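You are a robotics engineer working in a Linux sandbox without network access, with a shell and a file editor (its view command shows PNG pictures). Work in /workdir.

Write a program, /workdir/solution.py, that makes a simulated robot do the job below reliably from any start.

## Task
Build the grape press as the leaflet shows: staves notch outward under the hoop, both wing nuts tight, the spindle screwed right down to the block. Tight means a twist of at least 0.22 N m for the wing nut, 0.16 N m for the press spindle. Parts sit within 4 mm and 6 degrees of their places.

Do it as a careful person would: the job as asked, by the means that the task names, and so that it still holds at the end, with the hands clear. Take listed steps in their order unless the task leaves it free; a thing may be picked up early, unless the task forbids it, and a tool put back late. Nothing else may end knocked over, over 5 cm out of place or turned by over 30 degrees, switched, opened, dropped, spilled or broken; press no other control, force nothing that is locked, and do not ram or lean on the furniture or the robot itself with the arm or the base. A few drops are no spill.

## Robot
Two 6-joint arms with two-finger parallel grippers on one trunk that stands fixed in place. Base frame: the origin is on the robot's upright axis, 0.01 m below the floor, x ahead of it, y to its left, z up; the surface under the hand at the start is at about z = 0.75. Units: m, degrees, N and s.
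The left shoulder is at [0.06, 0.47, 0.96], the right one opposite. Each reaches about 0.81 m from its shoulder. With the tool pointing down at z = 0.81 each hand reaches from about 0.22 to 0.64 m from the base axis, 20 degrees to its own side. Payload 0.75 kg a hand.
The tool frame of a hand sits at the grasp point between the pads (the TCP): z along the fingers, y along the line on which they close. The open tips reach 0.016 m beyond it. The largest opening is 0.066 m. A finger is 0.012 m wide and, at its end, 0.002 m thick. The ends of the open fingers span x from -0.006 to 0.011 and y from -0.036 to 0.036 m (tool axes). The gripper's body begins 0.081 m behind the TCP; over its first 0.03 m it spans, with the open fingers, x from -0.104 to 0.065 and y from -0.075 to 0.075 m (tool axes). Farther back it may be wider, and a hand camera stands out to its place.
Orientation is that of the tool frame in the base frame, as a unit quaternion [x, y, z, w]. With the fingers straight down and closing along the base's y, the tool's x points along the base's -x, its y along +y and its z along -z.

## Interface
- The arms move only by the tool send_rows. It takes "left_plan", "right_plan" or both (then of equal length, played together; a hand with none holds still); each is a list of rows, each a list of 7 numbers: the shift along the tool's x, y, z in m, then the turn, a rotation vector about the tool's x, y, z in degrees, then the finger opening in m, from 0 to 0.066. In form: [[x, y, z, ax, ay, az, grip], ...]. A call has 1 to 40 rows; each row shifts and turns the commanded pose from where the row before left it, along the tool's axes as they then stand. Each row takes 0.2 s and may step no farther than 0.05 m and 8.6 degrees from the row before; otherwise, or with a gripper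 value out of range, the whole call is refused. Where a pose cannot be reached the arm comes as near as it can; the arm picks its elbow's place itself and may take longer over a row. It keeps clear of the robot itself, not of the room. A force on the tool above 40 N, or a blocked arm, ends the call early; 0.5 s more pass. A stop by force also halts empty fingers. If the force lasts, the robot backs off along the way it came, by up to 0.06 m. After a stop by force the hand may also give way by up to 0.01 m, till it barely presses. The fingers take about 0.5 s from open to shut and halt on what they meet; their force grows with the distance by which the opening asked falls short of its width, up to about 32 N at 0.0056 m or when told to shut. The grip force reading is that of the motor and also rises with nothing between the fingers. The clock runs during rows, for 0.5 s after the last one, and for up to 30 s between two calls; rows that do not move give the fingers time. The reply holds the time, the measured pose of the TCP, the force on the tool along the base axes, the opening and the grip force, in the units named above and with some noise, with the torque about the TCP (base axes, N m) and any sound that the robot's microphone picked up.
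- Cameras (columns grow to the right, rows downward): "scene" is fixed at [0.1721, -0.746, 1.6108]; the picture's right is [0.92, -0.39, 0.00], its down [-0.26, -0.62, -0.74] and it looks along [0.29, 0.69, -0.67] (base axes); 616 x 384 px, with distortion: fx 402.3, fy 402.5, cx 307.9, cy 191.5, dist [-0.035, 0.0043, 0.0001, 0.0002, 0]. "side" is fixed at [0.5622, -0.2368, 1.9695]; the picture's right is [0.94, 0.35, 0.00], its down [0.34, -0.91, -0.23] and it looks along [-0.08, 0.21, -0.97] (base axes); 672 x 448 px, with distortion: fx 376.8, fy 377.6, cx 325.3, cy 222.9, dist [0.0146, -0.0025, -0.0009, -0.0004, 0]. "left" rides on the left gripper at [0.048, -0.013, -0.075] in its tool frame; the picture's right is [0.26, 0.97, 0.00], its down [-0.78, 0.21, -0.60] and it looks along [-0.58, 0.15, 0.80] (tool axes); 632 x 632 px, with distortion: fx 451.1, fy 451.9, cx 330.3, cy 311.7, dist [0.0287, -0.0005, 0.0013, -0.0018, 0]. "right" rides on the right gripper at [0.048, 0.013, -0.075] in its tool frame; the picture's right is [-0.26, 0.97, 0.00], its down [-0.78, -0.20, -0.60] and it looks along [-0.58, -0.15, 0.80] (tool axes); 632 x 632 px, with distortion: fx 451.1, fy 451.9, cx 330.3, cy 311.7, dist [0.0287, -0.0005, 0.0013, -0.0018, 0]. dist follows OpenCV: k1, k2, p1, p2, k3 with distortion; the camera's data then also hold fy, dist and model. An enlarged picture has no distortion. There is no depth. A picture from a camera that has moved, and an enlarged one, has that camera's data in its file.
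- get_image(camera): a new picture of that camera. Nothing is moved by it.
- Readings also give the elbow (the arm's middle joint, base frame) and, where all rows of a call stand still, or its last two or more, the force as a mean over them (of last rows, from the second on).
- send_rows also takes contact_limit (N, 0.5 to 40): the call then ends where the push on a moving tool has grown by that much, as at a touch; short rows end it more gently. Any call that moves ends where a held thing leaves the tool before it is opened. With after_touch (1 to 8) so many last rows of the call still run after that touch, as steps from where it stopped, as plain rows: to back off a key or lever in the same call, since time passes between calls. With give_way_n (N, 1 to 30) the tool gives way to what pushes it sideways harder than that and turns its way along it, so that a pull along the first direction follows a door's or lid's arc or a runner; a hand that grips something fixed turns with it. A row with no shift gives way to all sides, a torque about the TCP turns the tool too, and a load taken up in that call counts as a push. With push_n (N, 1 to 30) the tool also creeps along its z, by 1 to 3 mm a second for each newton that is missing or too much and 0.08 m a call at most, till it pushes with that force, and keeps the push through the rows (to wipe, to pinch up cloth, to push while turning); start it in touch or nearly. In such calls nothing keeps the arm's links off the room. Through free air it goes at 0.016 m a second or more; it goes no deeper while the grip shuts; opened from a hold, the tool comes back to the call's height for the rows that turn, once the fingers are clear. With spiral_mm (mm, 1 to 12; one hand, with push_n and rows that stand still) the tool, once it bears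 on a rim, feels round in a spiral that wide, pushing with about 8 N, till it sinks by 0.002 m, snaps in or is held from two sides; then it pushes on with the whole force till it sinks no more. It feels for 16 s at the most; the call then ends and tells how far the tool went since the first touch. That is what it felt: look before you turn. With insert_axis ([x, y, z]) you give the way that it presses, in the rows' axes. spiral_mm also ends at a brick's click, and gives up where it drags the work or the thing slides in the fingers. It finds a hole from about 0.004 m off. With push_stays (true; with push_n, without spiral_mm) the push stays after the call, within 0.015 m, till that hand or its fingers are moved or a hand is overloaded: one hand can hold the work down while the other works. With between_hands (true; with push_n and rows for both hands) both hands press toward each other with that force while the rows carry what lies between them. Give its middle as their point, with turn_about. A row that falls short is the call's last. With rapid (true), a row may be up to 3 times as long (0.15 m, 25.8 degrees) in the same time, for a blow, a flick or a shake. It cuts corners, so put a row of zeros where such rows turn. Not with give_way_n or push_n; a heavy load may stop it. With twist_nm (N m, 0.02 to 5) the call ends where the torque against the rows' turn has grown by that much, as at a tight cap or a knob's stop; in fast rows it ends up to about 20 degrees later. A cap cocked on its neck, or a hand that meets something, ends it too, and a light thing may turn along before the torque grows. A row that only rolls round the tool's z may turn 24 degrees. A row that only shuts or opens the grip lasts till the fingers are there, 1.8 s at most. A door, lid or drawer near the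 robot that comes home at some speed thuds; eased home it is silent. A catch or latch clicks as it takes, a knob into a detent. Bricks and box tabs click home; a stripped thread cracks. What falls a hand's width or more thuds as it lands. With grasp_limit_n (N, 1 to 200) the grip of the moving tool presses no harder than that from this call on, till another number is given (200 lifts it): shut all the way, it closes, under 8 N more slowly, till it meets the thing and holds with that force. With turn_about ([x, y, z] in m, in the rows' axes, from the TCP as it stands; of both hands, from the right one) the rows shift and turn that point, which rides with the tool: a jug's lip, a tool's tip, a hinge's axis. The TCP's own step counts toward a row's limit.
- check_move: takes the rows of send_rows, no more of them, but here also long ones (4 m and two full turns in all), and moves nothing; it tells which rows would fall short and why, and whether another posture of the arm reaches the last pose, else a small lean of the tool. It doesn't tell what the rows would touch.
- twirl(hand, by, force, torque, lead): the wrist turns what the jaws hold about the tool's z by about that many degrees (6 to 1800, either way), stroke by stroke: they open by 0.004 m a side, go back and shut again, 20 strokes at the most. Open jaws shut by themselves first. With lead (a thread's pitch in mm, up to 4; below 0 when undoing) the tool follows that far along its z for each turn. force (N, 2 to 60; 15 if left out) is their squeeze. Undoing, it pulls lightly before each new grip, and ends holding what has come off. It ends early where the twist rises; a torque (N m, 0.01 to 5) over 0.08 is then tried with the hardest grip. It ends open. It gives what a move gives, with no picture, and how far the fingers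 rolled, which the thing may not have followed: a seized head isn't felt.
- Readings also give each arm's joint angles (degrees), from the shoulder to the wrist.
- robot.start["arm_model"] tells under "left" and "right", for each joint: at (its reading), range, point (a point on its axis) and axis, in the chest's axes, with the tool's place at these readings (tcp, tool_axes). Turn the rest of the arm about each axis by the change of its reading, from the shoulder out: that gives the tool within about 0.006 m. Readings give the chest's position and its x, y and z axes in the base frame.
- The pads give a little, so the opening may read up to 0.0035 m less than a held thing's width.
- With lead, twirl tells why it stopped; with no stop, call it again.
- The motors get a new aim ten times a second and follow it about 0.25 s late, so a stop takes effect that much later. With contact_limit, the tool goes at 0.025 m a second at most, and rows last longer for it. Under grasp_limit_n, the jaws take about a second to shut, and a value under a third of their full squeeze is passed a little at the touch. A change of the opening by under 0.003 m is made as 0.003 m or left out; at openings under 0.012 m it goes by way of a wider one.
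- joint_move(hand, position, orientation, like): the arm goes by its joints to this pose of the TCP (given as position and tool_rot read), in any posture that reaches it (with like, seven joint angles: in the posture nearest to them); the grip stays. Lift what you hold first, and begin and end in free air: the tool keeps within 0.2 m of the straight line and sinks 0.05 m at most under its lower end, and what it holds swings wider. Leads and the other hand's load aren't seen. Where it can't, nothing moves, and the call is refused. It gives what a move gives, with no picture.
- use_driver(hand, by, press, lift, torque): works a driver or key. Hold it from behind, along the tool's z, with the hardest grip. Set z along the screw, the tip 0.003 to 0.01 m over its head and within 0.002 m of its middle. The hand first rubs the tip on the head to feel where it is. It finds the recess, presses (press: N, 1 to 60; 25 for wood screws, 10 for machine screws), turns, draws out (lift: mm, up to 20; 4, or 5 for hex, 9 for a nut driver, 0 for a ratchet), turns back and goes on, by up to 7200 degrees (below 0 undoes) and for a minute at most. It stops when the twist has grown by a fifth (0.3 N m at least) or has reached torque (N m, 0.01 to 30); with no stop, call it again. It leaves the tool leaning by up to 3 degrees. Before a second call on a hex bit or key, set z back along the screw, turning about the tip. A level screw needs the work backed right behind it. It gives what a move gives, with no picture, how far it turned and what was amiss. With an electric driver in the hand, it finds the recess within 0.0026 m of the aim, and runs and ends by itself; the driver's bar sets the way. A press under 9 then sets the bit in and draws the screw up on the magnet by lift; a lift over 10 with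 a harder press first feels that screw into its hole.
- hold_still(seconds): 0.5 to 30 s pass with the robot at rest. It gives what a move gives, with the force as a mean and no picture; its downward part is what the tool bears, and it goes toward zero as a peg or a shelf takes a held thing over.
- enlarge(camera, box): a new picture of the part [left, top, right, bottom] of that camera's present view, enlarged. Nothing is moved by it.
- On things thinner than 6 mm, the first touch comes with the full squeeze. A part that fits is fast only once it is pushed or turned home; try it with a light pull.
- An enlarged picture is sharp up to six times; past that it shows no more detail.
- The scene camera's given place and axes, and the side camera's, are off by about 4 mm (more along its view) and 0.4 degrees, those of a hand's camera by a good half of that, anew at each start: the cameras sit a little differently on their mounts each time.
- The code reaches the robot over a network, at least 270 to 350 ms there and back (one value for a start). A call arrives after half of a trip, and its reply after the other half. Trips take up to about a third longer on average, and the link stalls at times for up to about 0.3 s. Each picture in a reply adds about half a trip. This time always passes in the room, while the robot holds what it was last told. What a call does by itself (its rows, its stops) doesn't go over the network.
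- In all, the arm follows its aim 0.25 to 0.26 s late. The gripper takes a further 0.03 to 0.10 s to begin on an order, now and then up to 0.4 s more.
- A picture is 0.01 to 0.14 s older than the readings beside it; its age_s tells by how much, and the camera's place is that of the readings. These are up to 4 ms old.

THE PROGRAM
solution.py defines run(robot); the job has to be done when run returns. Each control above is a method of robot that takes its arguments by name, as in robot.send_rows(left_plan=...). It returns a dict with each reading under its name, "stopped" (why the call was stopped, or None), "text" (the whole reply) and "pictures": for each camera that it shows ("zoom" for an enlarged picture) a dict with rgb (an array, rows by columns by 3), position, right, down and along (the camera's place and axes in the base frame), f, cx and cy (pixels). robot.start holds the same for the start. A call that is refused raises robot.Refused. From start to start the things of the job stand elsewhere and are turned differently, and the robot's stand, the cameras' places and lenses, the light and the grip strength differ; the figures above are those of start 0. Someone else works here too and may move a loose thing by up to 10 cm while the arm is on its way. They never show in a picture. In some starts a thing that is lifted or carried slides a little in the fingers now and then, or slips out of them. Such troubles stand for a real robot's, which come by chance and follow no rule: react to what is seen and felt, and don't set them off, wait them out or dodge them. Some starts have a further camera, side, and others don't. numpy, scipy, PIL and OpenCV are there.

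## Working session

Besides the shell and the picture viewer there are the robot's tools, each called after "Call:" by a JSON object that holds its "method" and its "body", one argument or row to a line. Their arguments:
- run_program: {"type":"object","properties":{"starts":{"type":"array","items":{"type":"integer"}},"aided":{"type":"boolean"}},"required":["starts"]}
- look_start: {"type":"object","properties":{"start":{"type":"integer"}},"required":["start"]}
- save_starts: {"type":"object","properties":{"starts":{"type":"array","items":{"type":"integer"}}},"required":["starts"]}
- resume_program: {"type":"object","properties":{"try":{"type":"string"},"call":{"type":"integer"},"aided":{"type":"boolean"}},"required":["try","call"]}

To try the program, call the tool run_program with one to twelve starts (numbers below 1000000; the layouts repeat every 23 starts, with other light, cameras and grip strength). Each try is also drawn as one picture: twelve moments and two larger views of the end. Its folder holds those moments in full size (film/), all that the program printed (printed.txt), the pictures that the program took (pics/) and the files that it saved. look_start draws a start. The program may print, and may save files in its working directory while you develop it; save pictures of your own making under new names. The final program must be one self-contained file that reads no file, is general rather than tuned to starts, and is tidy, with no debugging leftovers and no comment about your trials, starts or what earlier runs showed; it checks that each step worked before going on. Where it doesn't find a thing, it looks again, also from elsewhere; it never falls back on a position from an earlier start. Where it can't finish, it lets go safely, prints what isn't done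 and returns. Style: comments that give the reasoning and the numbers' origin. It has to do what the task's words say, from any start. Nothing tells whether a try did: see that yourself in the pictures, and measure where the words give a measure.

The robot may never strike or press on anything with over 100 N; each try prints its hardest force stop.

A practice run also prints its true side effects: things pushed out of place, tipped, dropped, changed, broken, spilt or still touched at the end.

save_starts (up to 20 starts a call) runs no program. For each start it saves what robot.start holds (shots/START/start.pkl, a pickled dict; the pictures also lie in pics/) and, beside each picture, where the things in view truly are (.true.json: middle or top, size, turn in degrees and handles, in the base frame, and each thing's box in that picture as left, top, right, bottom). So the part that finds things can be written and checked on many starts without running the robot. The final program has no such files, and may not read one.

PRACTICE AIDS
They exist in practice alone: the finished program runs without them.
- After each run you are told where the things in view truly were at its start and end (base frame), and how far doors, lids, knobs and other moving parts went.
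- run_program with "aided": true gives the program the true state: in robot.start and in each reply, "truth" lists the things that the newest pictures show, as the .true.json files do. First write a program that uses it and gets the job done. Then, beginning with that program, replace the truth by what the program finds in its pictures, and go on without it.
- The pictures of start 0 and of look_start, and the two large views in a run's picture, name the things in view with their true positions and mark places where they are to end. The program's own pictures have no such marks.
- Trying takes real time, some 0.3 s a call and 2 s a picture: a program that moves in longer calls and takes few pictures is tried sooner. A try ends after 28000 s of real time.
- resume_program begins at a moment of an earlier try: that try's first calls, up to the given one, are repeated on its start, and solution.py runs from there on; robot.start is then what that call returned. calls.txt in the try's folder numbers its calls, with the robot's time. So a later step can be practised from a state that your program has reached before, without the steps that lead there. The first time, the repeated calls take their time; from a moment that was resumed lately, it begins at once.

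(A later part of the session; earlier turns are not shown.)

```bash
cd /workdir && ls runs/ && ls runs/012_start0 | head -80 && cut -c1-210 runs/012_start0/trace.txt
```

```text
002_start1
004_start0
005_start22
007_start0
008_start0
008_start13
008_start22
009_start9
010_start13
011_start0
011_start13
011_start22
011_start9
012_start0
012_start13
calls.txt
ck_110.pkl
ck_154.pkl
ck_222.pkl
ck_290.pkl
ck_365.pkl
ck_61.pkl
d0006_001_find_base0.jpg
d0006_001_find_base1.jpg
d0007_002_find_base0.jpg
d0008_003_find_base0.jpg
d0026_004_calibrate0.jpg
d0028_005_calibrate0.jpg
d0030_006_calibrate0.jpg
d0032_007_calibrate0.jpg
d0034_008_calibrate0.jpg
d0036_009_calibrate0.jpg
d0038_010_calibrate0.jpg
d0040_011_calibrate0.jpg
d0042_012_calibrate0.jpg
d0045_013_calibrate0.jpg
d0047_014_calibrate0.jpg
d0049_015_calibrate0.jpg
d0051_016_calibrate0.jpg
d0053_017_calibrate0.jpg
d0055_018_calibrate0.jpg
d0057_019_calibrate0.jpg
d0059_020_calibrate0.jpg
d0061_021_calibrate0.jpg
d0064_022_inspect0.jpg
d0074_023_take0.jpg
d0083_024_check_hold0.jpg
d0091_025_check_hold0.jpg
d0091_026_resight0.jpg
d0095_027_check_hold0.jpg
d0095_028_resight0.jpg
d0096_029_put0.jpg
d0097_030_put0.jpg
d0106_031_check_hold0.jpg
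d0110_032_inspect0.jpg
d0112_033_inspect0.jpg
d0115_034_take0.jpg
d0124_035_check_hold0.jpg
d0132_036_check_hold0.jpg
d0132_037_resight0.jpg
d0139_038_check_hold0.jpg
d0139_039_resight0.jpg
d0140_040_put0.jpg
d0141_041_put0.jpg
d0150_042_check_hold0.jpg
d0154_043_inspect0.jpg
d0156_044_inspect0.jpg
d0166_045_take0.jpg
d0174_046_check_hold0.jpg
d0177_047_check_hold0.jpg
d0177_048_resight0.jpg
d0184_049_check_hold0.jpg
d0184_050_resight0.jpg
d0185_051_put0.jpg
d0186_052_put0.jpg
d0216_053_check_hold0.jpg
d0220_054_inspect0.jpg
d0222_055_inspect0.jpg
d0224_056_inspect0.jpg
d0228_057_take0.jpg
d0237_058_check_hold0.jpg
d0245_059_check_hold0.jpg
d0245_060_resight0.jpg
d0252_061_check_hold0.jpg
d0252_062_resight0.jpg
d0253_063_put0.jpg
d0254_064_put0.jpg
d0284_065_check_hold0.jpg
d0288_066_inspect0.jpg
d0290_067_inspect0.jpg
d0293_068_inspect0.jpg
d0306_069_take0.jpg
d0315_070_check_hold0.jpg
d0323_071_check_hold0.jpg
d0323_072_resight0.jpg
[6 10s]     find_base sup 0.58 n 651 [-38.1  49.7  15.1   0.1   0.1  -1.2] sd [0.4 0.6 0.8 0.2 0.2 0.2]
[7 10s]     find_base sup 0.79 n 1391 [-0.6 -0.1 -9.1  0.1  0.  -1.7] sd [0.1 0.1 0.4 0.1 0.  0. ]
[8 10s]     find_base sup 0.72 n 1033 [ 4.1 -3.6 -0.1  0.2 -0.  -1.7] sd [0.2 0.5 0.5 0.1 0.1 0. ]
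[26 26s]     calibrate sup 0.72 n 962 [ 3.5  7.1 13.4 -1.4 -1.6  0. ] sd [0.4 0.4 0.3 0.1 0.1 0. ]
[28 28s]     calibrate sup 0.67 n 1116 [ 2.4  3.9 -4.4  0.5 -0.7 -0.7] sd [0.5 0.5 0.3 0.1 0.1 0. ]
[30 33s]     calibrate sup 0.68 n 1024 [-0.9  0.1  0.5  0.4 -0.1  0.1] sd [0.6 0.6 0.3 0.1 0.1 0. ]
[32 37s]     calibrate sup 0.70 n 1102 [-0.5 -0.1  0.2 -0.1  0.1  0. ] sd [0.5 0.5 0.2 0.1 0.1 0. ]
[34 40s]     calibrate sup 0.72 n 996 [ 0.6 -1.7 -0.  -0.3 -0.1  0.1] sd [0.6 0.6 0.2 0.1 0.1 0. ]
[36 44s]     calibrate sup 0.71 n 976 [-1.   0.   0.3  0.1  0.2  0.2] sd [0.3 0.4 0.2 0.  0.  0. ]
[38 48s]     calibrate sup 0.72 n 966 [ 1.2  0.4  0.5  0.1 -0.2  0. ] sd [0.4 0.4 0.2 0.  0.  0.1]
[40 51s]     calibrate sup 0.73 n 938 [-0.3  0.7  0.2  0.1  0.2  0.1] sd [0.3 0.3 0.3 0.  0.  0.1]
[42 59s]     calibrate sup 0.70 n 1067 [ 0.   0.4 -0.1  0.1 -0.1 -0.1] sd [0.5 0.6 0.3 0.1 0.1 0. ]
[42 59s] cal [ -5.6 -12.4   6.4   0.1  -0.3   1.1  -0.5   0.4  -0.1  -1.    3.2   0.1   0.5  -2.   -5.1  -0.4  -0.   -0. ] [1.2 1.9 1.3 1.3 2.4 1.5 3.6 2.1 1. ]
[45 68s]     calibrate sup 0.57 n 957 [-11.5  -8.2   2.3  -2.6   2.   -0.5] sd [0.5 0.3 0.3 0.1 0.1 0.1]
[47 71s]     calibrate sup 0.63 n 1139 [ 2.6 -1.3  1.7 -0.3 -0.8 -0.6] sd [0.5 0.4 0.3 0.1 0.1 0. ]
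[49 75s]     calibrate sup 0.61 n 1082 [-3.8  6.6  1.5  0.  -0.4  0.2] sd [0.6 0.6 0.3 0.1 0.1 0.1]
[51 79s]     calibrate sup 0.63 n 1049 [ 1.2 -0.8 -1.3 -0.1 -0.  -0. ] sd [0.6 0.6 0.2 0.1 0.1 0.1]
[53 83s]     calibrate sup 0.62 n 993 [-1.1  0.6  0.1  0.1  0.1  0.1] sd [0.7 0.8 0.3 0.1 0.1 0.1]
[55 88s]     calibrate sup 0.62 n 1107 [ 1.   1.7 -0.3  0.1 -0.1 -0.1] sd [0.6 0.6 0.3 0.1 0.1 0. ]
[57 90s]     calibrate sup 0.65 n 1090 [ 0.6 -2.8 -1.2 -0.4 -0.2  0.1] sd [0.6 0.6 0.3 0.1 0.1 0. ]
[59 98s]     calibrate sup 0.59 n 989 [ 1.6  0.8  0.4  0.2 -0.2 -0.1] sd [0.4 0.4 0.3 0.1 0.1 0.1]
[61 101s]     calibrate sup 0.66 n 939 [ 0.1  1.3  0.7  0.2 -0.  -0. ] sd [0.4 0.3 0.3 0.  0.1 0.1]
[61 101s] cal [19.6 -9.3  5.3 -0.  -0.4  1.4  0.6  0.2  0.1 -0.7  1.3  3.4  4.5 -0.2 -1.9  0.2  0.1  0.1] [2.  0.7 1.6 2.3 1.5 2.6 3.3 1.3 1.1]
[61 101s] CKPT cal real 91 cpu 5
[64 114s]     inspect sup 0.66 n 297 [ 1.4 -2.7 -2.7 -0.1 -0.  -1.9] sd [0.1 0.1 0.1 0.1 0.1 0.8]
[64 114s] TAKE pressing plate True left 24 [ 0.  0. 28.] cost 0.1 goal 20 at [326.4 -60.7 777.8] ([0.325, -0.058, 0.77], -65.0, 0, [0.75, 0.791])
[67 122s]    settle True 2 [-1.1 -1.4  1. ] q [ 73.4  46.8  67.8 -31.7  52.5  81.2] drag [-0.1  0. ]
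[73 130s]    settle False 6 [-1.   0.7 -1.2] q [ 73.3  49.5  68.6 -32.7  49.9  83.1] drag [-0.1  0.1]
[74 130s]     take sup 0.66 n 324 [-0.   0.5 -0.6  0.1 -0.2  0.8] sd [0.  0.  0.1 0.1 0.1 0.4]
[80 139s]    settle False 6 [-0.2  1.3 -1.7] q [ 73.3  49.8  68.2 -33.   50.5  84.2] drag [0.2 0.2]
[83 142s]     check_hold sup 0.58 n 282 [ 0.   1.  -0.2  0.  -0.2  0. ] sd [0.  0.  0.1 0.3 0.1 0.5]
[83 142s] held True gap 22.599999999999998 32.1
[83 142s] PUT 20 0.1 [501.9  49.7 810.1   0.    0.  -61.2]
[90 154s]    settle False 6 [-1.2 -0.  -1.1] q [ 51.3  43.6  66.8 -26.1  49.1  61.6] drag [ 0.1 -0.1]
[91 154s]     check_hold sup 0.58 n 280 [ 0.  -0.  -0.1 -0.   0.1  0. ] sd [0.  0.  0.1 0.3 0.1 0.4]
[91 154s]     resight sup 0.66 n 513 [-1.1  0.5  0.1 -0.  -0.3  0.1] sd [0.1 0.1 0.  0.  0.1 0.1]
[94 158s]    settle True 3 [ 0.   0.5 -1.4] q [ 51.3  44.2  67.8 -27.2  47.4  62.7] drag [ 0.1 -0.1]
[95 158s]     check_hold sup 0.64 n 282 [-0.1 -0.1 -0.1  1.1 -0.1  2.1] sd [0.  0.  0.1 0.3 0.1 0.4]
[95 158s]     resight sup 0.58 n 612 [-0.6  0.5  0.5  0.  -0.3  0. ] sd [0.  0.1 0.  0.  0.  0.1]
[96 158s]     put sup 0.76 n 121 [ 0.2 -0.5  0.  -0.2  0.8 -0. ] sd [0.2 0.2 1.  0.4 0.4 0.9]
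[97 158s]     put sup 0.76 n 124 [-0.1 -0.2 -0.3  0.1  0.2  0.1] sd [0.5 0.5 0.7 0.2 0.4 0.9]
[103 168s]    settle False 6 [-0.3  0.5 -0.9] q [ 51.6  44.9  66.5 -27.5  49.2  65.4] drag [0.1 0.2]
[104 170s] enter [ 1.2  0.8  0.8  0.3 -0.3 -0.3]
[105 172s] down [ 1.2  0.7  0.7  0.2 -0.3 -0.3]
[106 172s]     check_hold sup 0.64 n 283 [-0.1 -0.1 -0.1 -0.3  0.2  0.2] sd [0.  0.  0.1 0.3 0.1 0.4]
[106 172s] down [ 1.1  0.7  0.9  0.2  0.1 -0.4]
[110 178s]     inspect sup 0.63 n 308 [-0.1  0.   0.6 -0.1 -0.   1.5] sd [0.1 0.  0.1 0.1 0.1 0.7]
[110 178s] LEFT [ 1.1  0.5  1.5  0.2 -0.   1. ] ([0.505, 0.046, 0.824], -58.0, 0, [0.804, 0.845])
[110 178s] CKPT pressing plate real 158 cpu 6
[112 184s]     inspect sup 0.79 n 204 [-8.  -2.  -3.5  0.4 -0.2  1.1] sd [0.2 0.2 0.2 0.1 0.1 0.5]
[112 184s] TAKE oak stave True left 34.2 [-4.3  0.  89. ] cost 3.9 goal 7 at [377.9 224.8 804.1] ([0.386, 0.227, 0.797], 55.0, 0, [0.75, 0.845])
[113 187s]    settle True 0 [ 0.1 -1.2  2.1] q [ 52.8  21.3 101.5 -29.6  66.6 120.9] drag [0.4 0.1]
[114 189s]    settle True 1 [-0.5  0.2 -0.4] q [ 52.8  24.1 103.3 -30.7  62.6 123.5] drag [0.4 0.2]
[115 189s]     take sup 0.83 n 226 [ 0.3 -0.1 -0.3  0.   0.2  0.7] sd [0.1 0.1 0.1 0.2 0.1 0.3]
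[121 197s]    settle False 6 [ 0.5 -0.7 -0.3] q [ 52.6  24.6 102.5 -30.3  63.2 124. ] drag [0.4 0.1]
[124 201s]     check_hold sup 0.82 n 195 [-0.4 -1.6 -0.2 -0.6 -0.5 -0.1] sd [0.1 0.1 0.2 0.2 0.2 0.3]
[124 201s] held True gap 33.9 31.9
[124 201s] PUT 7 3.9 [539.9  10.1 792.1   0.    0.  -46.2]
[131 216s]    settle False 6 [-0.3  2.  -2.9] q [43.2 45.1 52.2  5.  50.5 -6.4] drag [0.3 0.3]
[132 216s]     check_hold sup 0.76 n 194 [-0.   0.1  0.3 -0.  -0.3 -0. ] sd [0.1 0.1 0.2 0.2 0.2 0.3]
[132 216s]     resight sup 0.83 n 273 [ 0.6  0.3 -0.1  0.1  0.  -0.1] sd [0.2 0.1 0.4 0.1 0.1 0.1]
[138 224s]    settle False 6 [ 1.3 -1.2  2.3] q [43.3 45.7 51.9  5.1 49.9 -6.3] drag [0.3 0. ]
[139 224s]     check_hold sup 0.75 n 199 [-0.1 -0.1  0.2 -0.  -0.2 -0. ] sd [0.1 0.1 0.2 0.2 0.1 0.3]
[139 224s]     resight sup 0.82 n 274 [ 0.1 -0.  -0.2  0.   0.  -0.1] sd [0.2 0.1 0.4 0.1 0.1 0.1]
[140 224s]     put sup 0.74 n 65 [-0.2 -0.4 -0.  -0.3  0.8 -0.6] sd [0.2 0.3 1.  0.2 0.1 0.6]
[141 224s]     put sup 0.58 n 99 [ 0.   0.1  0.  -0.2  0.6 -0.9] sd [0.3 0.8 0.8 0.4 0.1 0.4]
[147 234s]    settle False 6 [ 0.   0.8 -1.7] q [43.2 45.9 52.2  5.  50.  -6.4] drag [0.3 0. ]
[148 236s] enter [-0.2  0.1 11.7  0.2 -0.1 -0.1]
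[149 238s] down [ 2.6  0.4  0.4  0.2 -0.5 -0.2]
[150 238s]     check_hold sup 0.69 n 196 [ 0.  -0.  -0.1 -0.3  1.  -0.3] sd [0.1 0.1 0.3 0.3 0.4 0.3]
[150 238s] down [1.  0.6 0.4 0.4 0.4 0.2]
[154 244s]     inspect sup 0.71 n 205 [-1.5  0.9 -0.3 -0.2  0.   0.4] sd [0.2 0.2 0.2 0.1 0.2 0.4]
[154 244s] LEFT [-0.6 -0.   0.   0.2  0.3  0.6] ([0.541, 0.005, 0.833], -48.0, 0, [0.786, 0.881])
[154 244s] CKPT oak stave real 222 cpu 10
[156 253s]     inspect sup 0.65 n 281 [-10.8  -2.2  -0.1   0.    0.1   0. ] sd [0.  0.4 0.3 0.2 0.1 0.1]
[156 253s] TAKE oak stave True left 8.0 [-3.   6.  88.5] cost 3.9 goal 2 at [463.4 323.8 807.5] ([0.474, 0.326, 0.797], 177.0, 0, [0.75, 0.845])
[159 259s]    settle True 2 [-0.  -2.  -0.1] q [ 32.9  30.8  85.1 -25.2  77.3 126.1] drag [ 0.2 -0.1]
[165 267s]    settle False 6 [-0.6 -0.9 -0.7] q [ 32.8  32.9  87.  -25.6  73.5 128. ] drag [0.2 0. ]
[166 267s]     take sup 0.63 n 316 [-0.1  1.2 -1.8  0.1  0.2  1.8] sd [0.  0.3 0.2 0.2 0.1 0.1]
[171 274s]    settle True 5 [ 0.5 -0.3  0.2] q [ 32.4  33.6  86.  -25.1  74.5 129. ] drag [0.2 0.1]
[174 278s]     check_hold sup 0.77 n 175 [-0.4 -1.   0.4  0.7 -0.5  2.4] sd [0.2 0.1 0.6 0.1 0.5 0.2]
[174 278s] held True gap 6.4 31.8
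[174 278s] PUT 2 3.9 [503.  104.6 792.1   0.    0.   88.8]
[176 288s]    settle True 1 [-0.7 -0.4 -0.3] q [ 47.9  30.7  77.4 -24.6  50.1  59. ] drag [0.5 0.2]
[177 288s]     check_hold sup 0.73 n 175 [-0.9  0.4  1.9  0.3  1.2  0.5] sd [0.2 0.1 0.6 0.1 0.4 0.2]
[177 288s]     resight sup 0.65 n 459 [ 0.2 -0.  -0.3  0.   0.1  0.2] sd [0.2 0.1 0.1 0.1 0.1 0.1]
[183 296s]    settle False 6 [-1.7  0.9 -2.3] q [ 48.5  30.9  79.4 -27.   48.4  62.7] drag [0.5 0.3]
[184 296s]     check_hold sup 0.75 n 173 [-0.3  0.   0.1  0.1  0.2  0.2] sd [0.2 0.1 0.6 0.1 0.5 0.2]
[184 296s]     resight sup 0.67 n 489 [ 0.4  0.3 -0.9  0.2 -0.2  0.2] sd [0.2 0.1 0.2 0.1 0.1 0.1]
[185 296s]     put sup 0.48 n 110 [ 0.3 -2.4 -0.  -0.6 -0.2  0.3] sd [0.4 0.3 1.  0.2 0.2 0.6]
[186 296s]     put sup 0.61 n 139 [-0.8 -1.9  0.  -0.5 -0.2  0.2] sd [0.8 0.3 0.8 0.2 0.5 0.6]
[192 306s]    settle False 6 [ 0.7 -2.5 -0.4] q [ 48.7  31.1  79.2 -27.6  48.   63.5] drag [0.5 0.3]
[193 308s] enter [-3.8 -3.6 18.3 -1.   0.3 -0.8]
[199 316s]    settle False 6 [-0.8 -1.8 -0.2] q [ 48.7  31.   79.2 -27.3  48.3  63.4] drag [0.5 0.3]
[200 318s] enter [-3.  -2.5 17.9 -0.8  0.3 -0.7]
[206 326s]    settle False 6 [-0.8 -0.9 -1.2] q [ 48.7  31.   79.3 -27.5  48.2  63.2] drag [0.5 0.3]
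[207 328s] enter [-2.6 -1.7 17.1 -0.5  0.3 -0.6]
[213 336s]    settle False 6 [-1.3  0.7 -1.3] q [ 48.7  31.   79.4 -27.6  48.5  63.6] drag [0.5 0.3]
[214 338s] enter [-1.5 -2.3 17.4 -0.6  0.  -0.7]
[215 341s] down [-7.9 -7.4 16.6 -2.2  1.  -1.3]
[216 341s]     check_hold sup 0.80 n 211 [-1.2  0.4 -0.3 -4.   4.2  0.9] sd [0.2 0.1 0.6 0.1 0.6 0.2]
[216 341s] down [-1.5 -1.3 17.1  2.1 -2.7 -0. ]
[220 348s]     inspect sup 0.22 n 274 [ 2.7  3.9 -0.1  0.1  0.   2.6] sd [0.8 0.1 0.5 0.1 0.2 0.3]
[222 350s]     inspect sup 0.21 n 218 [-4.1  1.2 -0.3  0.1 -0.   0.2] sd [0.7 0.1 0.6 0.1 0.2 0.4]
[222 350s] LEFT [-1.5 -1.3 17.1  2.1 -2.7 -0. ] ([0.485, 0.1, 0.833], 87.0, 41, [0.786, 0.881])
[222 350s] CKPT oak stave real 319 cpu 12
[224 358s]     inspect sup 0.60 n 241 [-12.3  -3.1  -1.3   0.    0.1   2.6] sd [0.1 0.5 0.4 0.2 0.1 0.2]
[224 358s] TAKE oak stave True left 13.6 [-0.4  0.  73. ] cost 3.9 goal 3 at [464.9 387.9 806.3] ([0.477, 0.391, 0.797], 177.0, 0, [0.75, 0.845])
[225 360s]    settle True 0 [ 0.8 -0.6  2.8] q [ 24.6  27.3  94.1 -27.2  70.1 124.3] drag [0.4 0.4]
[227 363s]    settle True 2 [-1.  -0.   0.1] q [ 24.7  30.1  95.8 -28.2  66.4 126.8] drag [0.4 0.4]
[228 363s]     take sup 0.66 n 355 [-0.5  2.7 -1.3 -0.1  0.2 -0.5] sd [0.  0.2 0.2 0.2 0.1 0.1]
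[234 372s]    settle False 6 [-0.3 -1.1 -0.8] q [ 24.4  30.1  96.3 -28.3  65.5 126. ] drag [0.4 0.4]
[237 375s]     check_hold sup 0.71 n 244 [-0.3 -0.8  1.1  0.4  0.5  0.5] sd [0.2 0.1 0.3 0.1 0.3 0.1]
[237 375s] held True gap 12.8 32.2
[237 375s] PUT 3 3.9 [463.9  89.3 792.1   0.    0.  133.8]
[244 391s]    settle False 6 [-1.9 -3.  -3.1] q [ 55.1  46.3  53.2 -28.9  82.2 101.1] drag [0.5 0.9]
[245 391s]     check_hold sup 0.70 n 209 [ 0.4 -0.2 -1.2  2.7  1.9 -0.2] sd [0.2 0.1 0.3 0.1 0.3 0.1]
[245 391s]     resight sup 0.56 n 499 [-0.1  0.  -0.3 -0.  -0.  -0.2] sd [0.1 0.1 0.1 0.1 0.1 0.1]
[251 400s]    settle False 6 [-3.1 -4.5 -3.3] q [ 55.7  49.5  49.9 -30.3  85.2 101.1] drag [0.5 1. ]
[252 400s]     check_hold sup 0.67 n 208 [ 0.4 -0.2 -2.3 -0.4  1.6  0.6] sd [0.2 0.1 0.5 0.1 0.4 0.1]
[252 400s]     resight sup 0.55 n 415 [ 0.3 -0.1 -0.4 -0.1  0.  -0.1] sd [0.2 0.1 0.2 0.1 0.1 0.1]
[253 400s]     put sup 0.64 n 61 [-0.4 -1.5  0.1  1.4  0.5 -0.1] sd [0.4 0.5 1.  0.4 0.2 0.7]
[254 400s]     put sup 0.74 n 68 [-0.2 -0.3  0.2  0.3 -0.2 -0.4] sd [0.4 0.7 0.8 0.8 0.5 0.4]
[260 409s]    settle False 6 [-2.9 -5.5 -0.8] q [ 56.1  49.5  50.4 -31.8  84.9 102.4] drag [0.5 1. ]
[261 412s] enter [-3.7  3.  18.3 -0.5  0.4 -1.1]
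[267 420s]    settle False 6 [-2.  -4.3 -0.9] q [ 55.9  49.8  49.9 -31.8  85.3 102.2] drag [0.4 1. ]
[268 422s] enter [-4.1  1.8 17.7 -0.7  0.5 -1. ]
[274 430s]    settle False 6 [-1.6 -2.9  0.7] q [ 55.9  49.6  50.  -31.9  85.4 102.1] drag [0.3 1. ]
[275 432s] enter [-2.8 -0.1 16.9 -0.8  0.2 -1.3]
[281 440s]    settle False 6 [-1.6 -1.8 -2.4] q [ 55.8  49.5  50.9 -32.   84.8 103.1] drag [0.3 1. ]
[282 442s] enter [-3.  -1.2 16.2 -0.7  0.5 -0.6]
[283 445s] down [-6.6 -5.9 14.1 -1.4  1.3 -1.2]
[284 445s]     check_hold sup 0.37 n 248 [ 1.6  0.7 -5.9 -3.3  9.6 -1. ] sd [0.3 0.1 0.3 0.1 0.3 0.2]
[284 445s] down [-3.8 10.7 18.9  8.2 -0.6  1.7]
[288 451s]     inspect sup 0.24 n 215 [-3.  -2.8  0.1  0.   0.  -5.1] sd [0.4 0.4 0.3 0.1 0.2 0.4]
[290 454s]     inspect sup 0.26 n 244 [-5.8  2.5  1.1  0.   0.   4.7] sd [0.3 0.2 0.1 0.1 0.2 0.3]
[290 454s] LEFT [-3.8 10.7 18.9  8.2 -0.6  1.7] ([0.487, 0.083, 0.84], 132.0, 36, [0.791, 0.888])
[290 454s] CKPT oak stave real 431 cpu 14
[293 465s]     inspect sup 0.49 n 228 [ 7.4 -0.8 -1.8  0.2 -0.3  7.5] sd [0.2 0.6 0.1 0.1 0.1 4.7]
[293 465s] TAKE pressing block True right 45.6 [ 0.  0. 68.] cost 2.2 goal 15 at [ 536.4 -184.8  800.8] ([0.529, -0.184, 0.792], -65.0, 0, [0.75, 0.835])
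[299 475s]    settle True 5 [ 0.9 -0.8 -0.2] q [  16.2   43.6   70.7   43.6   69.4 -109.3] drag [-0.1 -0. ]
[305 484s]    settle False 6 [ 0.7 -1.1  0.1] q [  16.2   46.    71.5   44.2   67.1 -111.6] drag [-0.1  0.1]
[306 484s]     take sup 0.55 n 262 [-1.5  4.  -1.   0.4  0.2  0.8] sd [0.1 0.1 0.1 0.1 0.1 0.9]
[312 492s]    settle False 6 [0.3 0.8 2.2] q [  16.7   46.4   70.8   44.8   67.7 -111.7] drag [-0.1  0.2]
[315 495s]     check_hold sup 0.58 n 229 [-0.1 -0.3 -0.1 -0.1  0.1  0.1] sd [0.1 0.1 0.2 1.4 0.1 1.6]
[315 495s] held True gap 44.4 32.0
[315 495s] PUT 15 1.7 [ 501.9   49.7  821.1   -0.    -0.  -136.2]
[322 513s]    settle False 6 [-2.4  1.1 -2.5] q [ 54.8  45.9  50.3 -22.1  48.5  34.1] drag [0.2 0.6]
[323 513s]     check_hold sup 0.59 n 224 [-0.  -0.2  0.5  0.   2.7 -0.7] sd [0.1 0.1 0.2 1.5 0.1 1.7]
[323 513s]     resight sup 0.72 n 100 [-0.8 -0.4  0.7  0.  -0.1  0.2] sd [0.2 0.4 0.3 0.2 0.2 0.2]
[329 522s]    settle False 6 [-1.3  0.6 -1.1] q [ 55.2  44.7  55.3 -26.5  43.3  39.1] drag [0.2 0.6]
[330 522s]     check_hold sup 0.60 n 225 [ 0.1 -0.1 -0.1 -0.5 -0.  -0.5] sd [0.1 0.1 0.2 1.5 0.1 1.7]
[330 522s]     resight sup 0.70 n 87 [-0.1 -0.1  0.5  0.1 -0.1  0.1] sd [0.4 0.5 0.5 0.2 0.2 0.2]
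[331 522s]     put sup 0.62 n 126 [-0.7 -0.3  0.5 -0.4 -0.1 -0.1] sd [0.4 0.3 1.  0.1 0.2 1. ]
[332 522s]     put sup 0.82 n 62 [ 0.3 -0.6  0.  -0.3 -0.3 -0. ] sd [0.7 0.4 0.8 0.4 0.7 1. ]
[338 532s]    settle False 6 [-1.  -0.1 -1.9] q [ 55.4  44.7  55.7 -27.7  43.1  40.3] drag [0.2 0.8]
[339 534s] enter [-0.4 -0.7 30.   0.3  0.3  0.3]
[345 542s]    settle False 6 [-1.6  0.2 -1.1] q [ 55.4  45.   54.7 -27.1  44.1  40.3] drag [0.2 0.8]
[346 544s] enter [-3.6 -1.  30.3  0.6  0.9  0.6]
[352 552s]    settle False 6 [-0.5  2.1  2.9] q [ 55.4  45.   54.1 -27.   44.3  40.1] drag [0.2 0.8]
[353 554s] enter [-4.3 -1.8 30.3  0.3  1.   0.8]
[356 559s]    settle True 3 [-0.  -0.2 -0.8] q [ 55.2  44.6  55.7 -27.3  43.   40.2] drag [0.4 0.8]
[357 561s] enter [-1.5  0.1 30.4  0.1  0.7  0.3]
[358 565s] down [-13.1   1.1  29.8   0.8   3.5   1.1]
[359 565s]     check_hold sup 0.74 n 214 [ 0.5 -0.  -1.3  1.   9.7 -0.8] sd [0.1 0.1 0.2 2.  0.1 1.5]
[359 565s] down [ 0.1 -0.8 30.8 -0.6 -6.2  1.1]
[363 572s]     inspect sup 0.24 n 225 [ 1.7 -5.2  0.2  0.2  0.1 -8.3] sd [0.4 0.2 0.1 0.2 0.2 2.2]
[365 575s]     inspect sup 0.21 n 174 [ 1.9 -5.1  0.3  0.1 -0.  -4. ] sd [0.6 0.2 0.3 0.2 0.2 2.5]
[365 575s] LEFT [ 0.1 -0.8 30.8 -0.6 -6.2  1.1] ([0.507, 0.044, 0.858], -146.0, 0, [0.816, 0.901])
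[365 575s] CKPT pressing block real 546 cpu 16
[367 580s]     inspect sup 0.71 n 302 [ 8.   8.5 -2.7 -0.   0.   1.8] sd [0.3 0.2 0.4 0.2 0.2 0.2]
[367 580s] TAKE press beam True right 32 [ 0.   0.  20.5] cost 22.3 goal 0 at [ 649.  -323.5  768.4] ([0.641, -0.332, 0.761], -85.0, 0, [0.75, 0.772])
[374 593s]    settle False 6 [-1.8  1.1 -2.9] q [-0.1 54.4 60.9 44.9 63.5 77.2] drag [ 0.3 -0. ]
[380 601s]    settle False 6 [-1.7  1.  -1.1] q [-0.1 57.1 60.6 45.9 61.8 75. ] drag [0.3 0. ]
[381 601s]     take sup 0.70 n 367 [ 2.  -0.2 -0.6 -0.  -0.1 -0. ] sd [0.  0.  0.1 0.2 0.2 0. ]
[387 610s]    settle False 6 [-0.9  0.8 -1.3] q [-0.2 57.5 59.9 45.8 61.7 75.2] drag [0.3 0.3]
[390 613s]     check_hold sup 0.78 n 312 [-0.4 -0.6 -0.7 -0.7  0.4 -0.5] sd [0.1 0.1 0.2 0.3 0.3 0.3]
[390 613s] held True gap 31.6 32.2
[390 613s] PUT None 34.3 [ 560.  -420.   760.1    0.     0.     0. ]
[397 624s]    settle False 6 [ 1.2 -0.6  0.5] q [-11.5  39.1  94.1  51.1  54.1  59.6] drag [-0.1 -0.1]
[398 624s]     check_hold sup 0.89 n 308 [ 0.4  0.  -1.  -0.1  6.2 -0.3] sd [0.1 0.  0.2 0.3 0.3 0.2]
[398 624s]     resight sup 0.00 n 0 [ 0.  0.  0.  0.  0. -0.] sd [1.  1.  1.  0.3 0.3 0.3]
[404 635s]    settle False 6 [ 3.7 -0.1  9.6] q [-9.3 37.9 93.5 44.9 51.3 66.3] drag [-0.1  1. ]
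[405 635s]     check_hold sup 0.88 n 299 [ 0.3  0.  -0.4  0.6  5.2 -0.4] sd [0.1 0.  0.2 0.3 0.3 0.2]
[405 635s]     resight sup 0.00 n 0 [ 0.  0.  0.  0.  0. -0.] sd [1.  1.  1.  0.3 0.3 0.3]
[406 635s]     put sup 0.88 n 268 [-0.9 -0.  -0.2  1.   1.2 -0.3] sd [0.1 0.4 0.9 0.5 0.3 0.1]
[407 635s]     put sup 0.70 n 30 [-1.   0.1 -0.4  0.4  0.7 -0.9] sd [0.4 1.  0.9 0.9 0.6 0.4]
[413 647s]    settle False 6 [ 4.4  0.1 10.9] q [-7.3 36.7 93.4 38.8 49.1 72.9] drag [-0.1  1. ]
[414 651s] enter [ 5.8  0.3 12.8  0.8 -1.4 -0.9]
[415 653s] down [ 6.2  0.5 13.   0.6 -1.6 -1.1]
[416 653s]     check_hold sup 0.89 n 307 [ 0.2 -0.1 -0.1  1.2  5.  -0.3] sd [0.1 0.  0.1 0.3 0.3 0.2]
[416 653s] down [ 6.3  2.2 13.1  5.7 -2.1 -0.2]
[420 662s]     inspect sup 0.72 n 307 [ 0.   0.  -0.5  0.1  0.3 -2.3] sd [0.3 0.1 0.4 0.2 0.2 0.2]
[420 662s] LEFT [ 6.3  2.3 12.6  5.7 -1.9 -2.6] ([0.554, -0.424, 0.777], -93.0, 7, [0.75, 0.804])
[422 666s]     inspect sup 0.60 n 331 [-0.2 -0.2 -0.4  0.2  0.2  0.8] sd [0.2 0.2 0.4 0.2 0.2 0.1]
[422 666s] TAKE press beam True right 32 [ 0.   0.  20.5] cost 21.6 goal 1 at [ 565.7 -419.   783.3] ([0.554, -0.424, 0.777], -93.0, 7, [0.75, 0.804])
[426 674s]    settle True 3 [0.9 1.7 1.6] q [ 16.8  51.4  59.9 -26.2  88.4 -52.9] drag [0.1 0.4]
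[432 683s]    settle False 6 [-2.7 -0.1 -3.6] q [ 16.7  54.   61.3 -26.2  85.2 -51.2] drag [0.1 0.5]
[433 683s]     take sup 0.72 n 405 [ 0.8 -0.   0.4  0.3  0.2  0.5] sd [0.  0.  0.1 0.1 0.2 0. ]
[439 691s]    settle False 6 [-2.4  1.3 -3.1] q [ 16.7  54.   61.  -25.9  85.3 -52. ] drag [0.1 0.5]
[442 694s]     check_hold sup 0.79 n 304 [-0.9  1.9 -2.2 -4.2 -1.8  2.6] sd [0.1 0.1 0.2 0.2 0.3 0.3]
[442 694s] held True gap 31.3 31.8
[442 694s] PUT None 34.5 [ 560.  -420.   760.1    0.     0.     0. ]
[449 705s]    settle False 6 [0.9 1.4 1.6] q [ 20.   54.1  64.3 -34.6  85.1 -51.9] drag [0.2 0.9]
[450 705s]     check_hold sup 0.78 n 295 [ 0.5 -0.   1.7 -4.6 -7.6  4.1] sd [0.1 0.  0.2 0.2 0.3 0.3]
[450 705s]     resight sup 0.00 n 0 [ 0.  0.  0.  0.  0. -0.] sd [1.  1.  1.  0.3 0.3 0.3]
[456 717s]    settle False 6 [ 3.   1.4 10.2] q [ 22.9  56.   65.3 -42.7  86.2 -51.4] drag [0.2 1. ]
[457 717s]     check_hold sup 0.74 n 415 [ 0.5  0.7  0.9 -4.1 -7.8  3.9] sd [0.1 0.  0.1 0.1 0.1 0.1]
[457 717s]     resight sup 0.00 n 0 [ 0.  0.  0.  0.  0. -0.] sd [1.  1.  1.  0.3 0.3 0.3]
[458 717s]     put sup 0.84 n 185 [ 0.7 -1.4  0.3  0.1  0.3  0.1] sd [0.4 0.3 0.9 0.3 0.7 0.1]
[459 717s]     put sup 0.84 n 291 [ 0.5 -1.6 -0.4  1.2  0.2  0.4] sd [0.4 0.4 0.7 0.5 0.2 0.2]
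[465 729s]    settle False 6 [ 6.6  7.9 12.1] q [ 26.   58.   66.  -50.4  87.2 -50.2] drag [0.2 1. ]
[466 733s] enter [ 6.8  8.  13.6 -0.5 -1.3  1.5]
[467 736s] down [ 7.   8.  13.7 -0.7 -1.3  1.7]
[468 736s]     check_hold sup 0.52 n 377 [  0.3   0.4   0.8  -1.6 -10.1   4.1] sd [0.1 0.  0.2 0.1 0.2 0.2]
[468 736s] down [ 7.4 10.7 13.7  9.6 -3.4 -1.6]
[472 744s]     inspect sup 0.22 n 268 [-0.7  1.3  0.1 -0.   0.   6.5] sd [0.5 0.2 0.6 0.2 0.2 0.2]
[474 748s]     inspect sup 0.26 n 232 [-6.6  1.6  0.   0.  -0.  -2.3] sd [0.2 0.4 0.6 0.2 0.2 0.2]
[474 748s] LEFT [ 7.4 10.7 13.7  9.6 -3.4 -1.6] ([0.548, -0.414, 0.778], -84.0, 8, [0.75, 0.805])
[476 751s]     inspect sup 0.69 n 322 [-7.6  1.8  0.3 -0.1  0.2 10.1] sd [0.2 0.2 0.4 0.2 0.2 0.1]
[476 751s] TAKE press beam True right 32 [ 0.   0.  20.5] cost 21.2 goal 1 at [ 559.1 -409.3  784.9] ([0.548, -0.414, 0.778], -84.0, 8, [0.75, 0.805])
[483 763s]    settle False 6 [-2.9  0.7 -3.1] q [ 18.1  44.7  72.2 -26.6  77.6 -57.8] drag [0.5 0.5]
[489 772s]    settle False 6 [-0.6  1.7 -2.2] q [ 18.1  47.3  72.4 -26.8  74.5 -56. ] drag [0.7 0.5]
[490 772s]     take sup 0.51 n 405 [ 0.7  0.4 -0.5 -0.4  0.2 -0.3] sd [0.  0.  0.1 0.2 0.2 0.1]
[496 780s]    settle False 6 [-2.9 -0.  -4.6] q [ 18.1  48.   71.9 -26.9  75.3 -56.1] drag [0.7 0.6]
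[498 784s]   ! send_rows stopped in row 5 (right hand): the held thing left the tool; the commanded pose is now the measured one
[499 784s]     check_hold sup 0.06 n 151 [-4.   1.3  0.3 -1.  -2.8 -2.3] sd [0.6 0.4 1.2 1.5 2.8 1.8]
[499 784s] held False gap 0.0 24.8
[499 784s] Traceback (most recent call last):
  File "solution.py", line 1204, in run
    try: f(Rec(robot))
         ~^^^^^^^^^^^^
  File "solution.py", line 1261, in run
    move(job,get(BEAM),ring(COLLAR_TOP,180),27)
    ~~~~^^^^^^^^^^^^^^^^^^^^^^^^^^^^^^^^^^^^^^^
  File "solution.py", line 1239, in move
    c=job.scene.plan(th,goals,gc);say('PUT',c.goal,round(c.cost,1),untwist(c.target))
                                            ^^^^^^
AttributeError: 'NoneType' object has no attribute 'goal'

[499 784s] END real 739 cpu 21
```

```bash
cd /workdir && grep -v "calibrate\|check_hold\|resight" runs/012_start13/trace.txt | cut -c1-150 | head -130
```

```text
[6 10s]     find_base sup 0.56 n 810 [-50.6 -24.7   4.   -0.1  -0.1   4.3] sd [0.3 0.3 0.6 0.1 0.2 0.2]
[7 10s]     find_base sup 0.78 n 1449 [-1.6  0.2 -1.4 -0.1  0.2 -0.2] sd [0.1 0.1 0.4 0.1 0.1 0. ]
[8 10s]     find_base sup 0.73 n 1118 [ 6.7  2.9  2.4 -0.  -0.1  0.2] sd [0.1 0.4 0.5 0.1 0.  0. ]
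[42 59s] cal [ 1.3 -8.3 -4.2  0.  -0.6 -0.5  0.2  0.4  0.2 -2.5  1.  -4.  -1.8  1.2 -3.6  0.1  0.2  0.2] [1.1 0.8 0.6 1.5 1.7 1.4 3.8 1.1 1.1]
[61 102s] cal [-3.9 -3.3 -5.1 -0.2  0.2  0.5  0.2 -0.2 -0.3 -2.1 -0.4 -3.8  0.8 -0.8  2.2  0.1 -0.1 -0.1] [1.3 1.2 1.8 1.1 1.8 1.7 1.1 1.2 2. ]
[61 102s] CKPT cal real 91 cpu 5
[63 108s]     inspect sup 0.63 n 305 [-0.7 -6.2 -2.2  0.1 -0.1 -0.6] sd [0.1 0.1 0.1 0.1 0.1 0.7]
[63 108s] TAKE pressing plate True right 24 [ 0.  0. 28.] cost 0.1 goal 0 at [ 396.3 -213.2  767.3] ([0.397, -0.207, 0.769], -27.0, 0, [0.748, 0.79])
[66 118s]    settle True 2 [-0.2  0.4 -0.5] q [ 50.5  25.4 109.8 -39.8  47.2 112. ] drag [-0.2  0.1]
[70 124s]    settle True 4 [0.5 0.8 0.4] q [ 50.5  28.9 110.2 -42.7  44.2 116.4] drag [-0.2 -0. ]
[71 124s]     take sup 0.63 n 298 [-1.   2.1 -0.1 -0.2  0.   0.5] sd [0.  0.  0.1 0.1 0.1 0.4]
[73 127s]    settle True 2 [-0.6  0.2  0.3] q [ 50.9  28.9 110.1 -42.4  44.5 115.9] drag [-0.2 -0. ]
[76 130s] held True gap 23.0 23.0
[76 130s] PUT 0 0.1 [489.4 -24.7 799.    0.    0.    4.3]
[81 143s]    settle True 4 [0.3 0.2 1. ] q [ 52.6  47.9  58.5 -24.8  56.9  65.1] drag [-0.3  0.3]
[83 145s]    settle True 1 [-0.5  0.6 -0.5] q [ 52.7  49.   58.5 -25.4  56.3  66.7] drag [-0.3  0.3]
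[85 145s]     put sup 0.98 n 34 [ 0.5  0.   0.2  0.2 -0.5 -0.1] sd [0.3 0.2 0.9 0.8 0.5 0.9]
[86 145s]     put sup 0.65 n 175 [ 0.7  0.3 -0.5 -0.3  0.2 -0. ] sd [0.1 0.6 0.6 0.2 0.3 0.8]
[86 145s]    settle True 0 [0.  0.3 0.3] q [ 52.7  49.   58.5 -25.4  56.3  66.7] drag [-0.3  0.3]
[87 149s] enter [ 1.9  1.6  1.9  0.4 -0.7  0. ]
[88 151s] down [ 1.9  1.7  1.9  0.4 -0.7  0.1]
[89 151s] down [ 1.9  1.4  1.9 -0.2 -0.2 -0.7]
[93 157s]     inspect sup 0.63 n 308 [-0.2 -0.1 -0.1  0.1 -0.1  2. ] sd [0.1 0.  0.1 0.1 0.1 0.7]
[93 157s] LEFT [ 1.7  1.4  1.8 -0.2 -0.2  1.3] ([0.493, -0.018, 0.823], 3.0, 0, [0.803, 0.844])
[93 157s] CKPT pressing plate real 144 cpu 7
[96 170s]     inspect sup 0.55 n 266 [-4.8 -7.8 -2.7  0.2 -0.1  4.9] sd [0.2 0.1 0.2 0.1 0.1 0.4]
[96 170s] TAKE oak stave True left 34.2 [-4.3  0.  89. ] cost 4.4 goal 7 at [519.1 428.1 793.9] ([0.524, 0.436, 0.796], 28.0, 0, [0.748, 0.844])
[97 173s]    settle True 0 [-1.  -0.1  0.9] q [ 16.9  14.9 117.1 -55.8  33.9  99.5] drag [-0.1 -0.1]
[99 176s]    settle True 2 [ 0.3 -0.5 -0.1] q [ 17.   18.8 118.  -62.5  31.7 107.9] drag [-0.1 -0. ]
[100 176s]     take sup 0.61 n 279 [ 0.7  0.7 -0.7  0.  -0.1 -1.5] sd [0.1 0.1 0.1 0.1 0.1 0.3]
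[106 184s]    settle False 6 [ 0.  -0.3 -1.2] q [ 16.6  18.8 118.7 -64.5  30.3 108.2] drag [-0.1 -0. ]
[109 188s] held True gap 34.2 23.5
[109 188s] PUT 7 4.5 [531.1 -60.5 781.    0.    0.  -40.7]
[116 201s]    settle False 6 [-0.2 -1.1  2. ] q [49.1 50.4 45.3 -5.4 45.  19.2] drag [-0.1 -0.1]
[123 210s]    settle False 6 [-2.5  3.1 -6.1] q [48.6 49.2 51.  -4.  39.3 16. ] drag [0.3 0.6]
[125 210s]     put sup 0.52 n 22 [ 0.1 -0.2  0.   0.4  0.6  0. ] sd [0.8 0.9 1.  0.5 0.4 0.9]
[126 210s]     put sup 0.62 n 76 [ 0.2  0.2 -0.1 -0.4  0.3 -0.2] sd [0.6 0.7 0.9 0.5 0.4 0.5]
[132 220s]    settle False 6 [ 0.3 -1.2  3.6] q [48.7 51.  45.4 -3.5 44.4 16. ] drag [-0.   0.3]
[133 223s] enter [ 0.3 -0.1 13.   0.  -0.1 -0.1]
[134 225s] down [ 3.5 -0.4  0.8  0.2 -1.  -0.5]
[135 225s] down [-0.1 -0.3  0.8  0.2  1.1 -0. ]
[139 231s]     inspect sup 0.64 n 164 [-1.4  0.3  0.2 -0.2  0.1  0.3] sd [0.5 0.2 0.3 0.1 0.2 0.5]
[139 231s] LEFT [-1.2 -1.2  0.9 -0.   1.   0.3] ([0.532, -0.056, 0.832], -41.0, 0, [0.785, 0.88])
[139 231s] CKPT oak stave real 212 cpu 10
[141 239s]     inspect sup 0.82 n 248 [-4.4 -4.8 -3.2 -0.1 -0.1  0.9] sd [0.1 0.2 0.1 0.1 0.1 0.4]
[141 239s] TAKE oak stave True left 34.2 [-4.3  0.  89. ] cost 5.9 goal 3 at [303.7 383.1 793.3] ([0.308, 0.388, 0.796], 118.0, 0, [0.748, 0.843])
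[143 242s]    settle True 1 [-1.5  1.1 -1.1] q [ -3.7 -14.4 149.8  47.1  38.6 -93.5] drag [ 0.1 -0.3]
[145 246s]    settle True 2 [-0.5  0.7 -0.6] q [  -3.8   -8.6  151.7   55.1   33.5 -103.8] drag [ 0.1 -0.4]
[146 246s]     take sup 0.91 n 224 [ 0.5 -0.1 -0.3 -0.1 -0.1  0. ] sd [0.1 0.1 0.1 0.1 0.1 0.3]
[152 254s]    settle False 6 [-0.1  1.5 -0.5] q [  -3.9   -8.5  151.6   55.3   33.4 -104.1] drag [ 0.1 -0.4]
[155 257s] held True gap 33.9 22.7
[155 257s] PUT 3 5.8 [447.8  11.1 781.    0.    0.  139.3]
[158 268s]    settle True 2 [0.3 0.2 0.3] q [50.2 31.8 75.4 -4.  42.7 16.9] drag [ 0.  -0.1]
[160 269s]    settle True 1 [-0.1 -0.4  1.5] q [50.2 32.4 75.9 -4.1 41.7 17.4] drag [0. 0.]
[162 269s]     put sup 0.00 n 0 [ 0.  0.  0.  0.  0. -0.] sd [1. 1. 1. 1. 1. 1.]
[163 269s]     put sup 0.69 n 96 [ 0.2 -0.2 -0.2  0.5 -0.3 -1.3] sd [0.4 0.6 0.8 0.2 0.2 0.3]
[169 279s]    settle False 6 [-0.7  0.6 -1. ] q [50.1 32.7 75.9 -3.7 41.8 17. ] drag [0. 0.]
[170 281s] enter [ 0.2  0.5 13.5  0.   0.2 -0.3]
[171 284s] down [-2.3  1.1  0.4  0.2  0.8 -0.2]
[172 284s] down [ 0.8  0.4  0.8 -0.2 -1.2 -0.2]
[176 290s]     inspect sup 0.76 n 212 [-1.7  1.1 -0.2 -0.4 -0.   0.6] sd [0.3 0.1 0.2 0.1 0.2 0.4]
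[176 290s] LEFT [ 2.6  0.9  0.6  0.1 -0.9  0.4] ([0.449, 0.017, 0.832], 139.0, 0, [0.785, 0.88])
[176 290s] CKPT oak stave real 264 cpu 12
[178 296s]     inspect sup 0.72 n 215 [-3.4 -3.2 -2.3 -0.1 -0.1  0.4] sd [0.1 0.4 0.3 0.2 0.1 0.2]
[178 296s] TAKE oak stave True left 8.0 [-3.  -6.  88.5] cost 4.8 goal 5 at [417.8 315.8 794.2] ([0.421, 0.319, 0.796], -176.0, 0, [0.748, 0.844])
[179 298s]    settle True 0 [-0.   1.1  2.1] q [   5.    11.5  117.1   40.8   51.3 -100.1] drag [ 0.2 -0.2]
[182 302s]    settle True 3 [-0.6  0.6 -0.6] q [   5.    15.2  118.7   43.7   47.3 -104.5] drag [ 0.2 -0.2]
[183 302s]     take sup 0.77 n 238 [ 0.6 -1.4 -0.7  0.  -0.1  0.1] sd [0.1 0.2 0.2 0.2 0.1 0.2]
[187 308s]    settle True 4 [ 0.7  0.  -0.1] q [   5.2   15.4  118.5   44.2   47.  -104.8] drag [ 0.1 -0.2]
[190 312s] held True gap 7.0 22.9
[190 312s] PUT 5 4.8 [ 453.6  -66.3  781.    -0.    -0.  -130.7]
[192 322s]    settle True 1 [ 0.2 -0.9 -0. ] q [54.8 44.3 53.5 -6.1 51.9 20.4] drag [0.  0.1]
[199 330s]    settle False 6 [-0.6  1.6 -2. ] q [54.9 41.5 62.1 -7.9 42.9 21.4] drag [0.1 0.1]
[201 330s]     put sup 0.66 n 3 [-0.  0.  0. -0. -0.  0.] sd [0.9 1.  1.  1.  0.5 1. ]
[202 330s]     put sup 0.67 n 109 [-1.9  2.7 -0.3  1.5  0.3 -0. ] sd [0.8 0.5 0.8 0.4 0.5 0.5]
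[208 340s]    settle False 6 [-0.1 -0.3 -1.2] q [55.  41.3 62.8 -8.6 41.8 22.2] drag [0.2 0.1]
[209 342s] enter [ 0.7  4.7 18.9  1.2  0.  -0.4]
[215 350s]    settle False 6 [-1.2  0.6 -1.9] q [55.  41.1 63.2 -8.4 41.7 21.9] drag [0.2 0.1]
[216 352s] enter [ 1.   4.2 18.1  1.  -0.1 -0.5]
[222 359s]    settle False 6 [-0.9 -0.  -1.6] q [55.1 41.2 63.  -8.5 41.7 22. ] drag [0.2 0.1]
[223 361s] enter [ 1.   1.5 17.6  0.5  0.  -0.4]
[229 369s]    settle False 6 [-1.5  1.3 -2.1] q [55.1 41.2 63.  -8.6 42.  22.1] drag [0.2 0.1]
[230 371s] enter [ 0.3  0.8 17.   0.3  0.1 -0.3]
[231 374s] down [ 2.1  8.8 15.9  2.3 -0.2 -0.5]
[232 374s] down [ 1.7  7.7 16.5  1.5 -0.  -0. ]
[236 380s]     inspect sup 0.23 n 217 [-4.8  3.5  0.3  0.2 -0.2 -6.7] sd [0.4 0.5 0.4 0.2 0.1 0.4]
[238 383s]     inspect sup 0.21 n 221 [-1.4 -2.4 -0.   0.1 -0.  -1.6] sd [0.7 0.1 0.4 0.1 0.2 0.4]
[238 383s] LEFT [ 1.7  7.7 16.5  1.5 -0.  -0. ] ([0.44, -0.048, 0.835], -129.0, 44, [0.788, 0.881])
[238 383s] CKPT oak stave real 353 cpu 14
[241 395s]     inspect sup 0.43 n 243 [ -1.7  -7.3  -1.5  -0.3  -0.1 -44.9] sd [0.2 0.2 0.1 0.1 0.1 2.2]
[241 395s] TAKE pressing block True right 45.6 [ 0.  0. 68.] cost 1.2 goal 7 at [ 637.3 -113.3  790. ] ([0.639, -0.106, 0.791], 154.0, 0, [0.748, 0.83
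[242 400s]    settle True 0 [-1.1  1.2  0.3] q [30.8 49.1 59.9  5.2 32.1 -1.3] drag [-0.1  0.1]
[243 402s]    settle True 1 [-0.7  0.6  0.8] q [30.7 51.3 61.   5.3 28.8 -1.3] drag [-0.1  0.2]
[244 402s]     take sup 0.62 n 270 [ 0.4  1.8 -2.   0.2 -0.2 -0.3] sd [0.1 0.1 0.  0.1 0.1 0.9]
[248 408s]    settle True 4 [-0.4  0.5  0. ] q [30.9 51.6 61.2  5.  27.6 -0.6] drag [-0.1  0.3]
[251 411s] held True gap 44.5 23.1
[251 411s] PUT 7 0.9 [489.4 -24.7 810.    0.    0.  109.3]
[258 424s]    settle False 6 [-1.7  0.4 -2.9] q [ 48.5  31.4  77.7 -14.5  33.6  30.1] drag [-0.   0.2]
[265 432s]    settle False 6 [-2.6 -0.6 -4.2] q [ 48.2  31.9  78.8 -13.7  32.   28.7] drag [-0.   0.3]
[267 432s]     put sup 0.68 n 114 [ 0.3  0.1  0.   0.3 -0.1 -0. ] sd [0.4 0.7 1.  0.3 0.2 1. ]
[268 432s]     put sup 0.68 n 128 [ 0.7  0.4 -0.5  0.6 -0.2 -0.1] sd [0.6 0.3 0.7 0.1 0.2 1. ]
[274 441s]    settle False 6 [-2.3 -0.6 -3.2] q [ 48.   32.2  77.9 -12.2  33.1  26.8] drag [-0.   0.2]
[275 443s] enter [-0.1  2.7 20.2  0.3  0.4  0.1]
[276 446s] down [ 1.8 -1.9  1.5 -0.8  0.1  0.6]
[277 446s] down [ 1.7 -1.2  1.4 -0.1  0.2  0.2]
[281 453s]     inspect sup 0.54 n 188 [ 0.6  1.2  0.3  0.1 -0.1 -0.2] sd [0.4 0.2 0.2 0.1 0.2 2.9]
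[281 453s] LEFT [ 2.7 -2.3  1.7 -0.3  0.1  0. ] ([0.491, -0.017, 0.857], 157.0, 0, [0.814, 0.899])
[281 453s] CKPT pressing block real 421 cpu 15
[283 458s]     inspect sup 0.70 n 331 [-1.8 -5.9 -2.8 -0.  -0.  -0.3] sd [0.2 0.1 0.3 0.2 0.2 0.1]
[283 458s] TAKE press beam True right 32 [ 0.   0.  20.5] cost 0.1 goal 0 at [ 686.2 -315.9  757.2] ([0.688, -0.31, 0.759], -86.0, 0, [0.748, 0.77])
[285 463s]    settle True 1 [ 0.7  0.5 -0.1] q [  9.9  52.3  59.8  19.2  41.6 -29.6] drag [0.3 0.1]
[291 471s]    settle False 6 [-1.7  0.1 -1.4] q [  9.8  54.7  60.5  20.6  39.1 -31.5] drag [0.3 0.2]
[292 471s]     take sup 0.79 n 418 [ 0.7  0.5 -1.4  0.3 -0.3  0.3] sd [0.1 0.1 0.1 0.1 0.1 0.1]
[294 474s]    settle True 2 [ 0.7 -0.   0.3] q [  9.7  54.9  60.3  21.3  38.3 -32. ] drag [0.3 0.2]
[296 477s]   ! send_rows stops so far: 1, the hardest at 40 N | stopped in row 5 (right hand): the force on the tool passed its limit at 40 N (the rea
[297 477s] held True gap 30.8 22.5
[297 477s] PUT 0 0.1 [489.4 -24.7 910.3   0.    0.    4.3]
[298 480s]   ! send_rows stops so far: 2, the hardest at 40 N | stopped in row 4 (right hand): the force on the tool passed its limit at 40 N (the rea
[299 481s]   ! send_rows stops so far: 3, the hardest at 40 N | stopped in row 4 (right hand): the force on the tool passed its limit at 40 N (the rea
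[300 483s]   ! send_rows stops so far: 4, the hardest at 40 N | stopped in row 4 (right hand): the force on the tool passed its limit at 40 N (the rea
[301 484s]   ! send_rows stops so far: 5, the hardest at 40 N | stopped in row 4 (right hand): the force on the tool passed its limit at 40 N (the rea
[301 484s] Traceback (most recent call last):
  File "solution.py", line 1204, in run
    try: f(Rec(robot))
         ~^^^^^^^^^^^^
  File "solution.py", line 1261, in run
    move(job,get(BEAM),ring(COLLAR_TOP,180),27)
    ~~~~^^^^^^^^^^^^^^^^^^^^^^^^^^^^^^^^^^^^^^^
  File "solution.py", line 1240, in move
    put(job,c.arm,c.target,0 if c.goal is None else depth)
```

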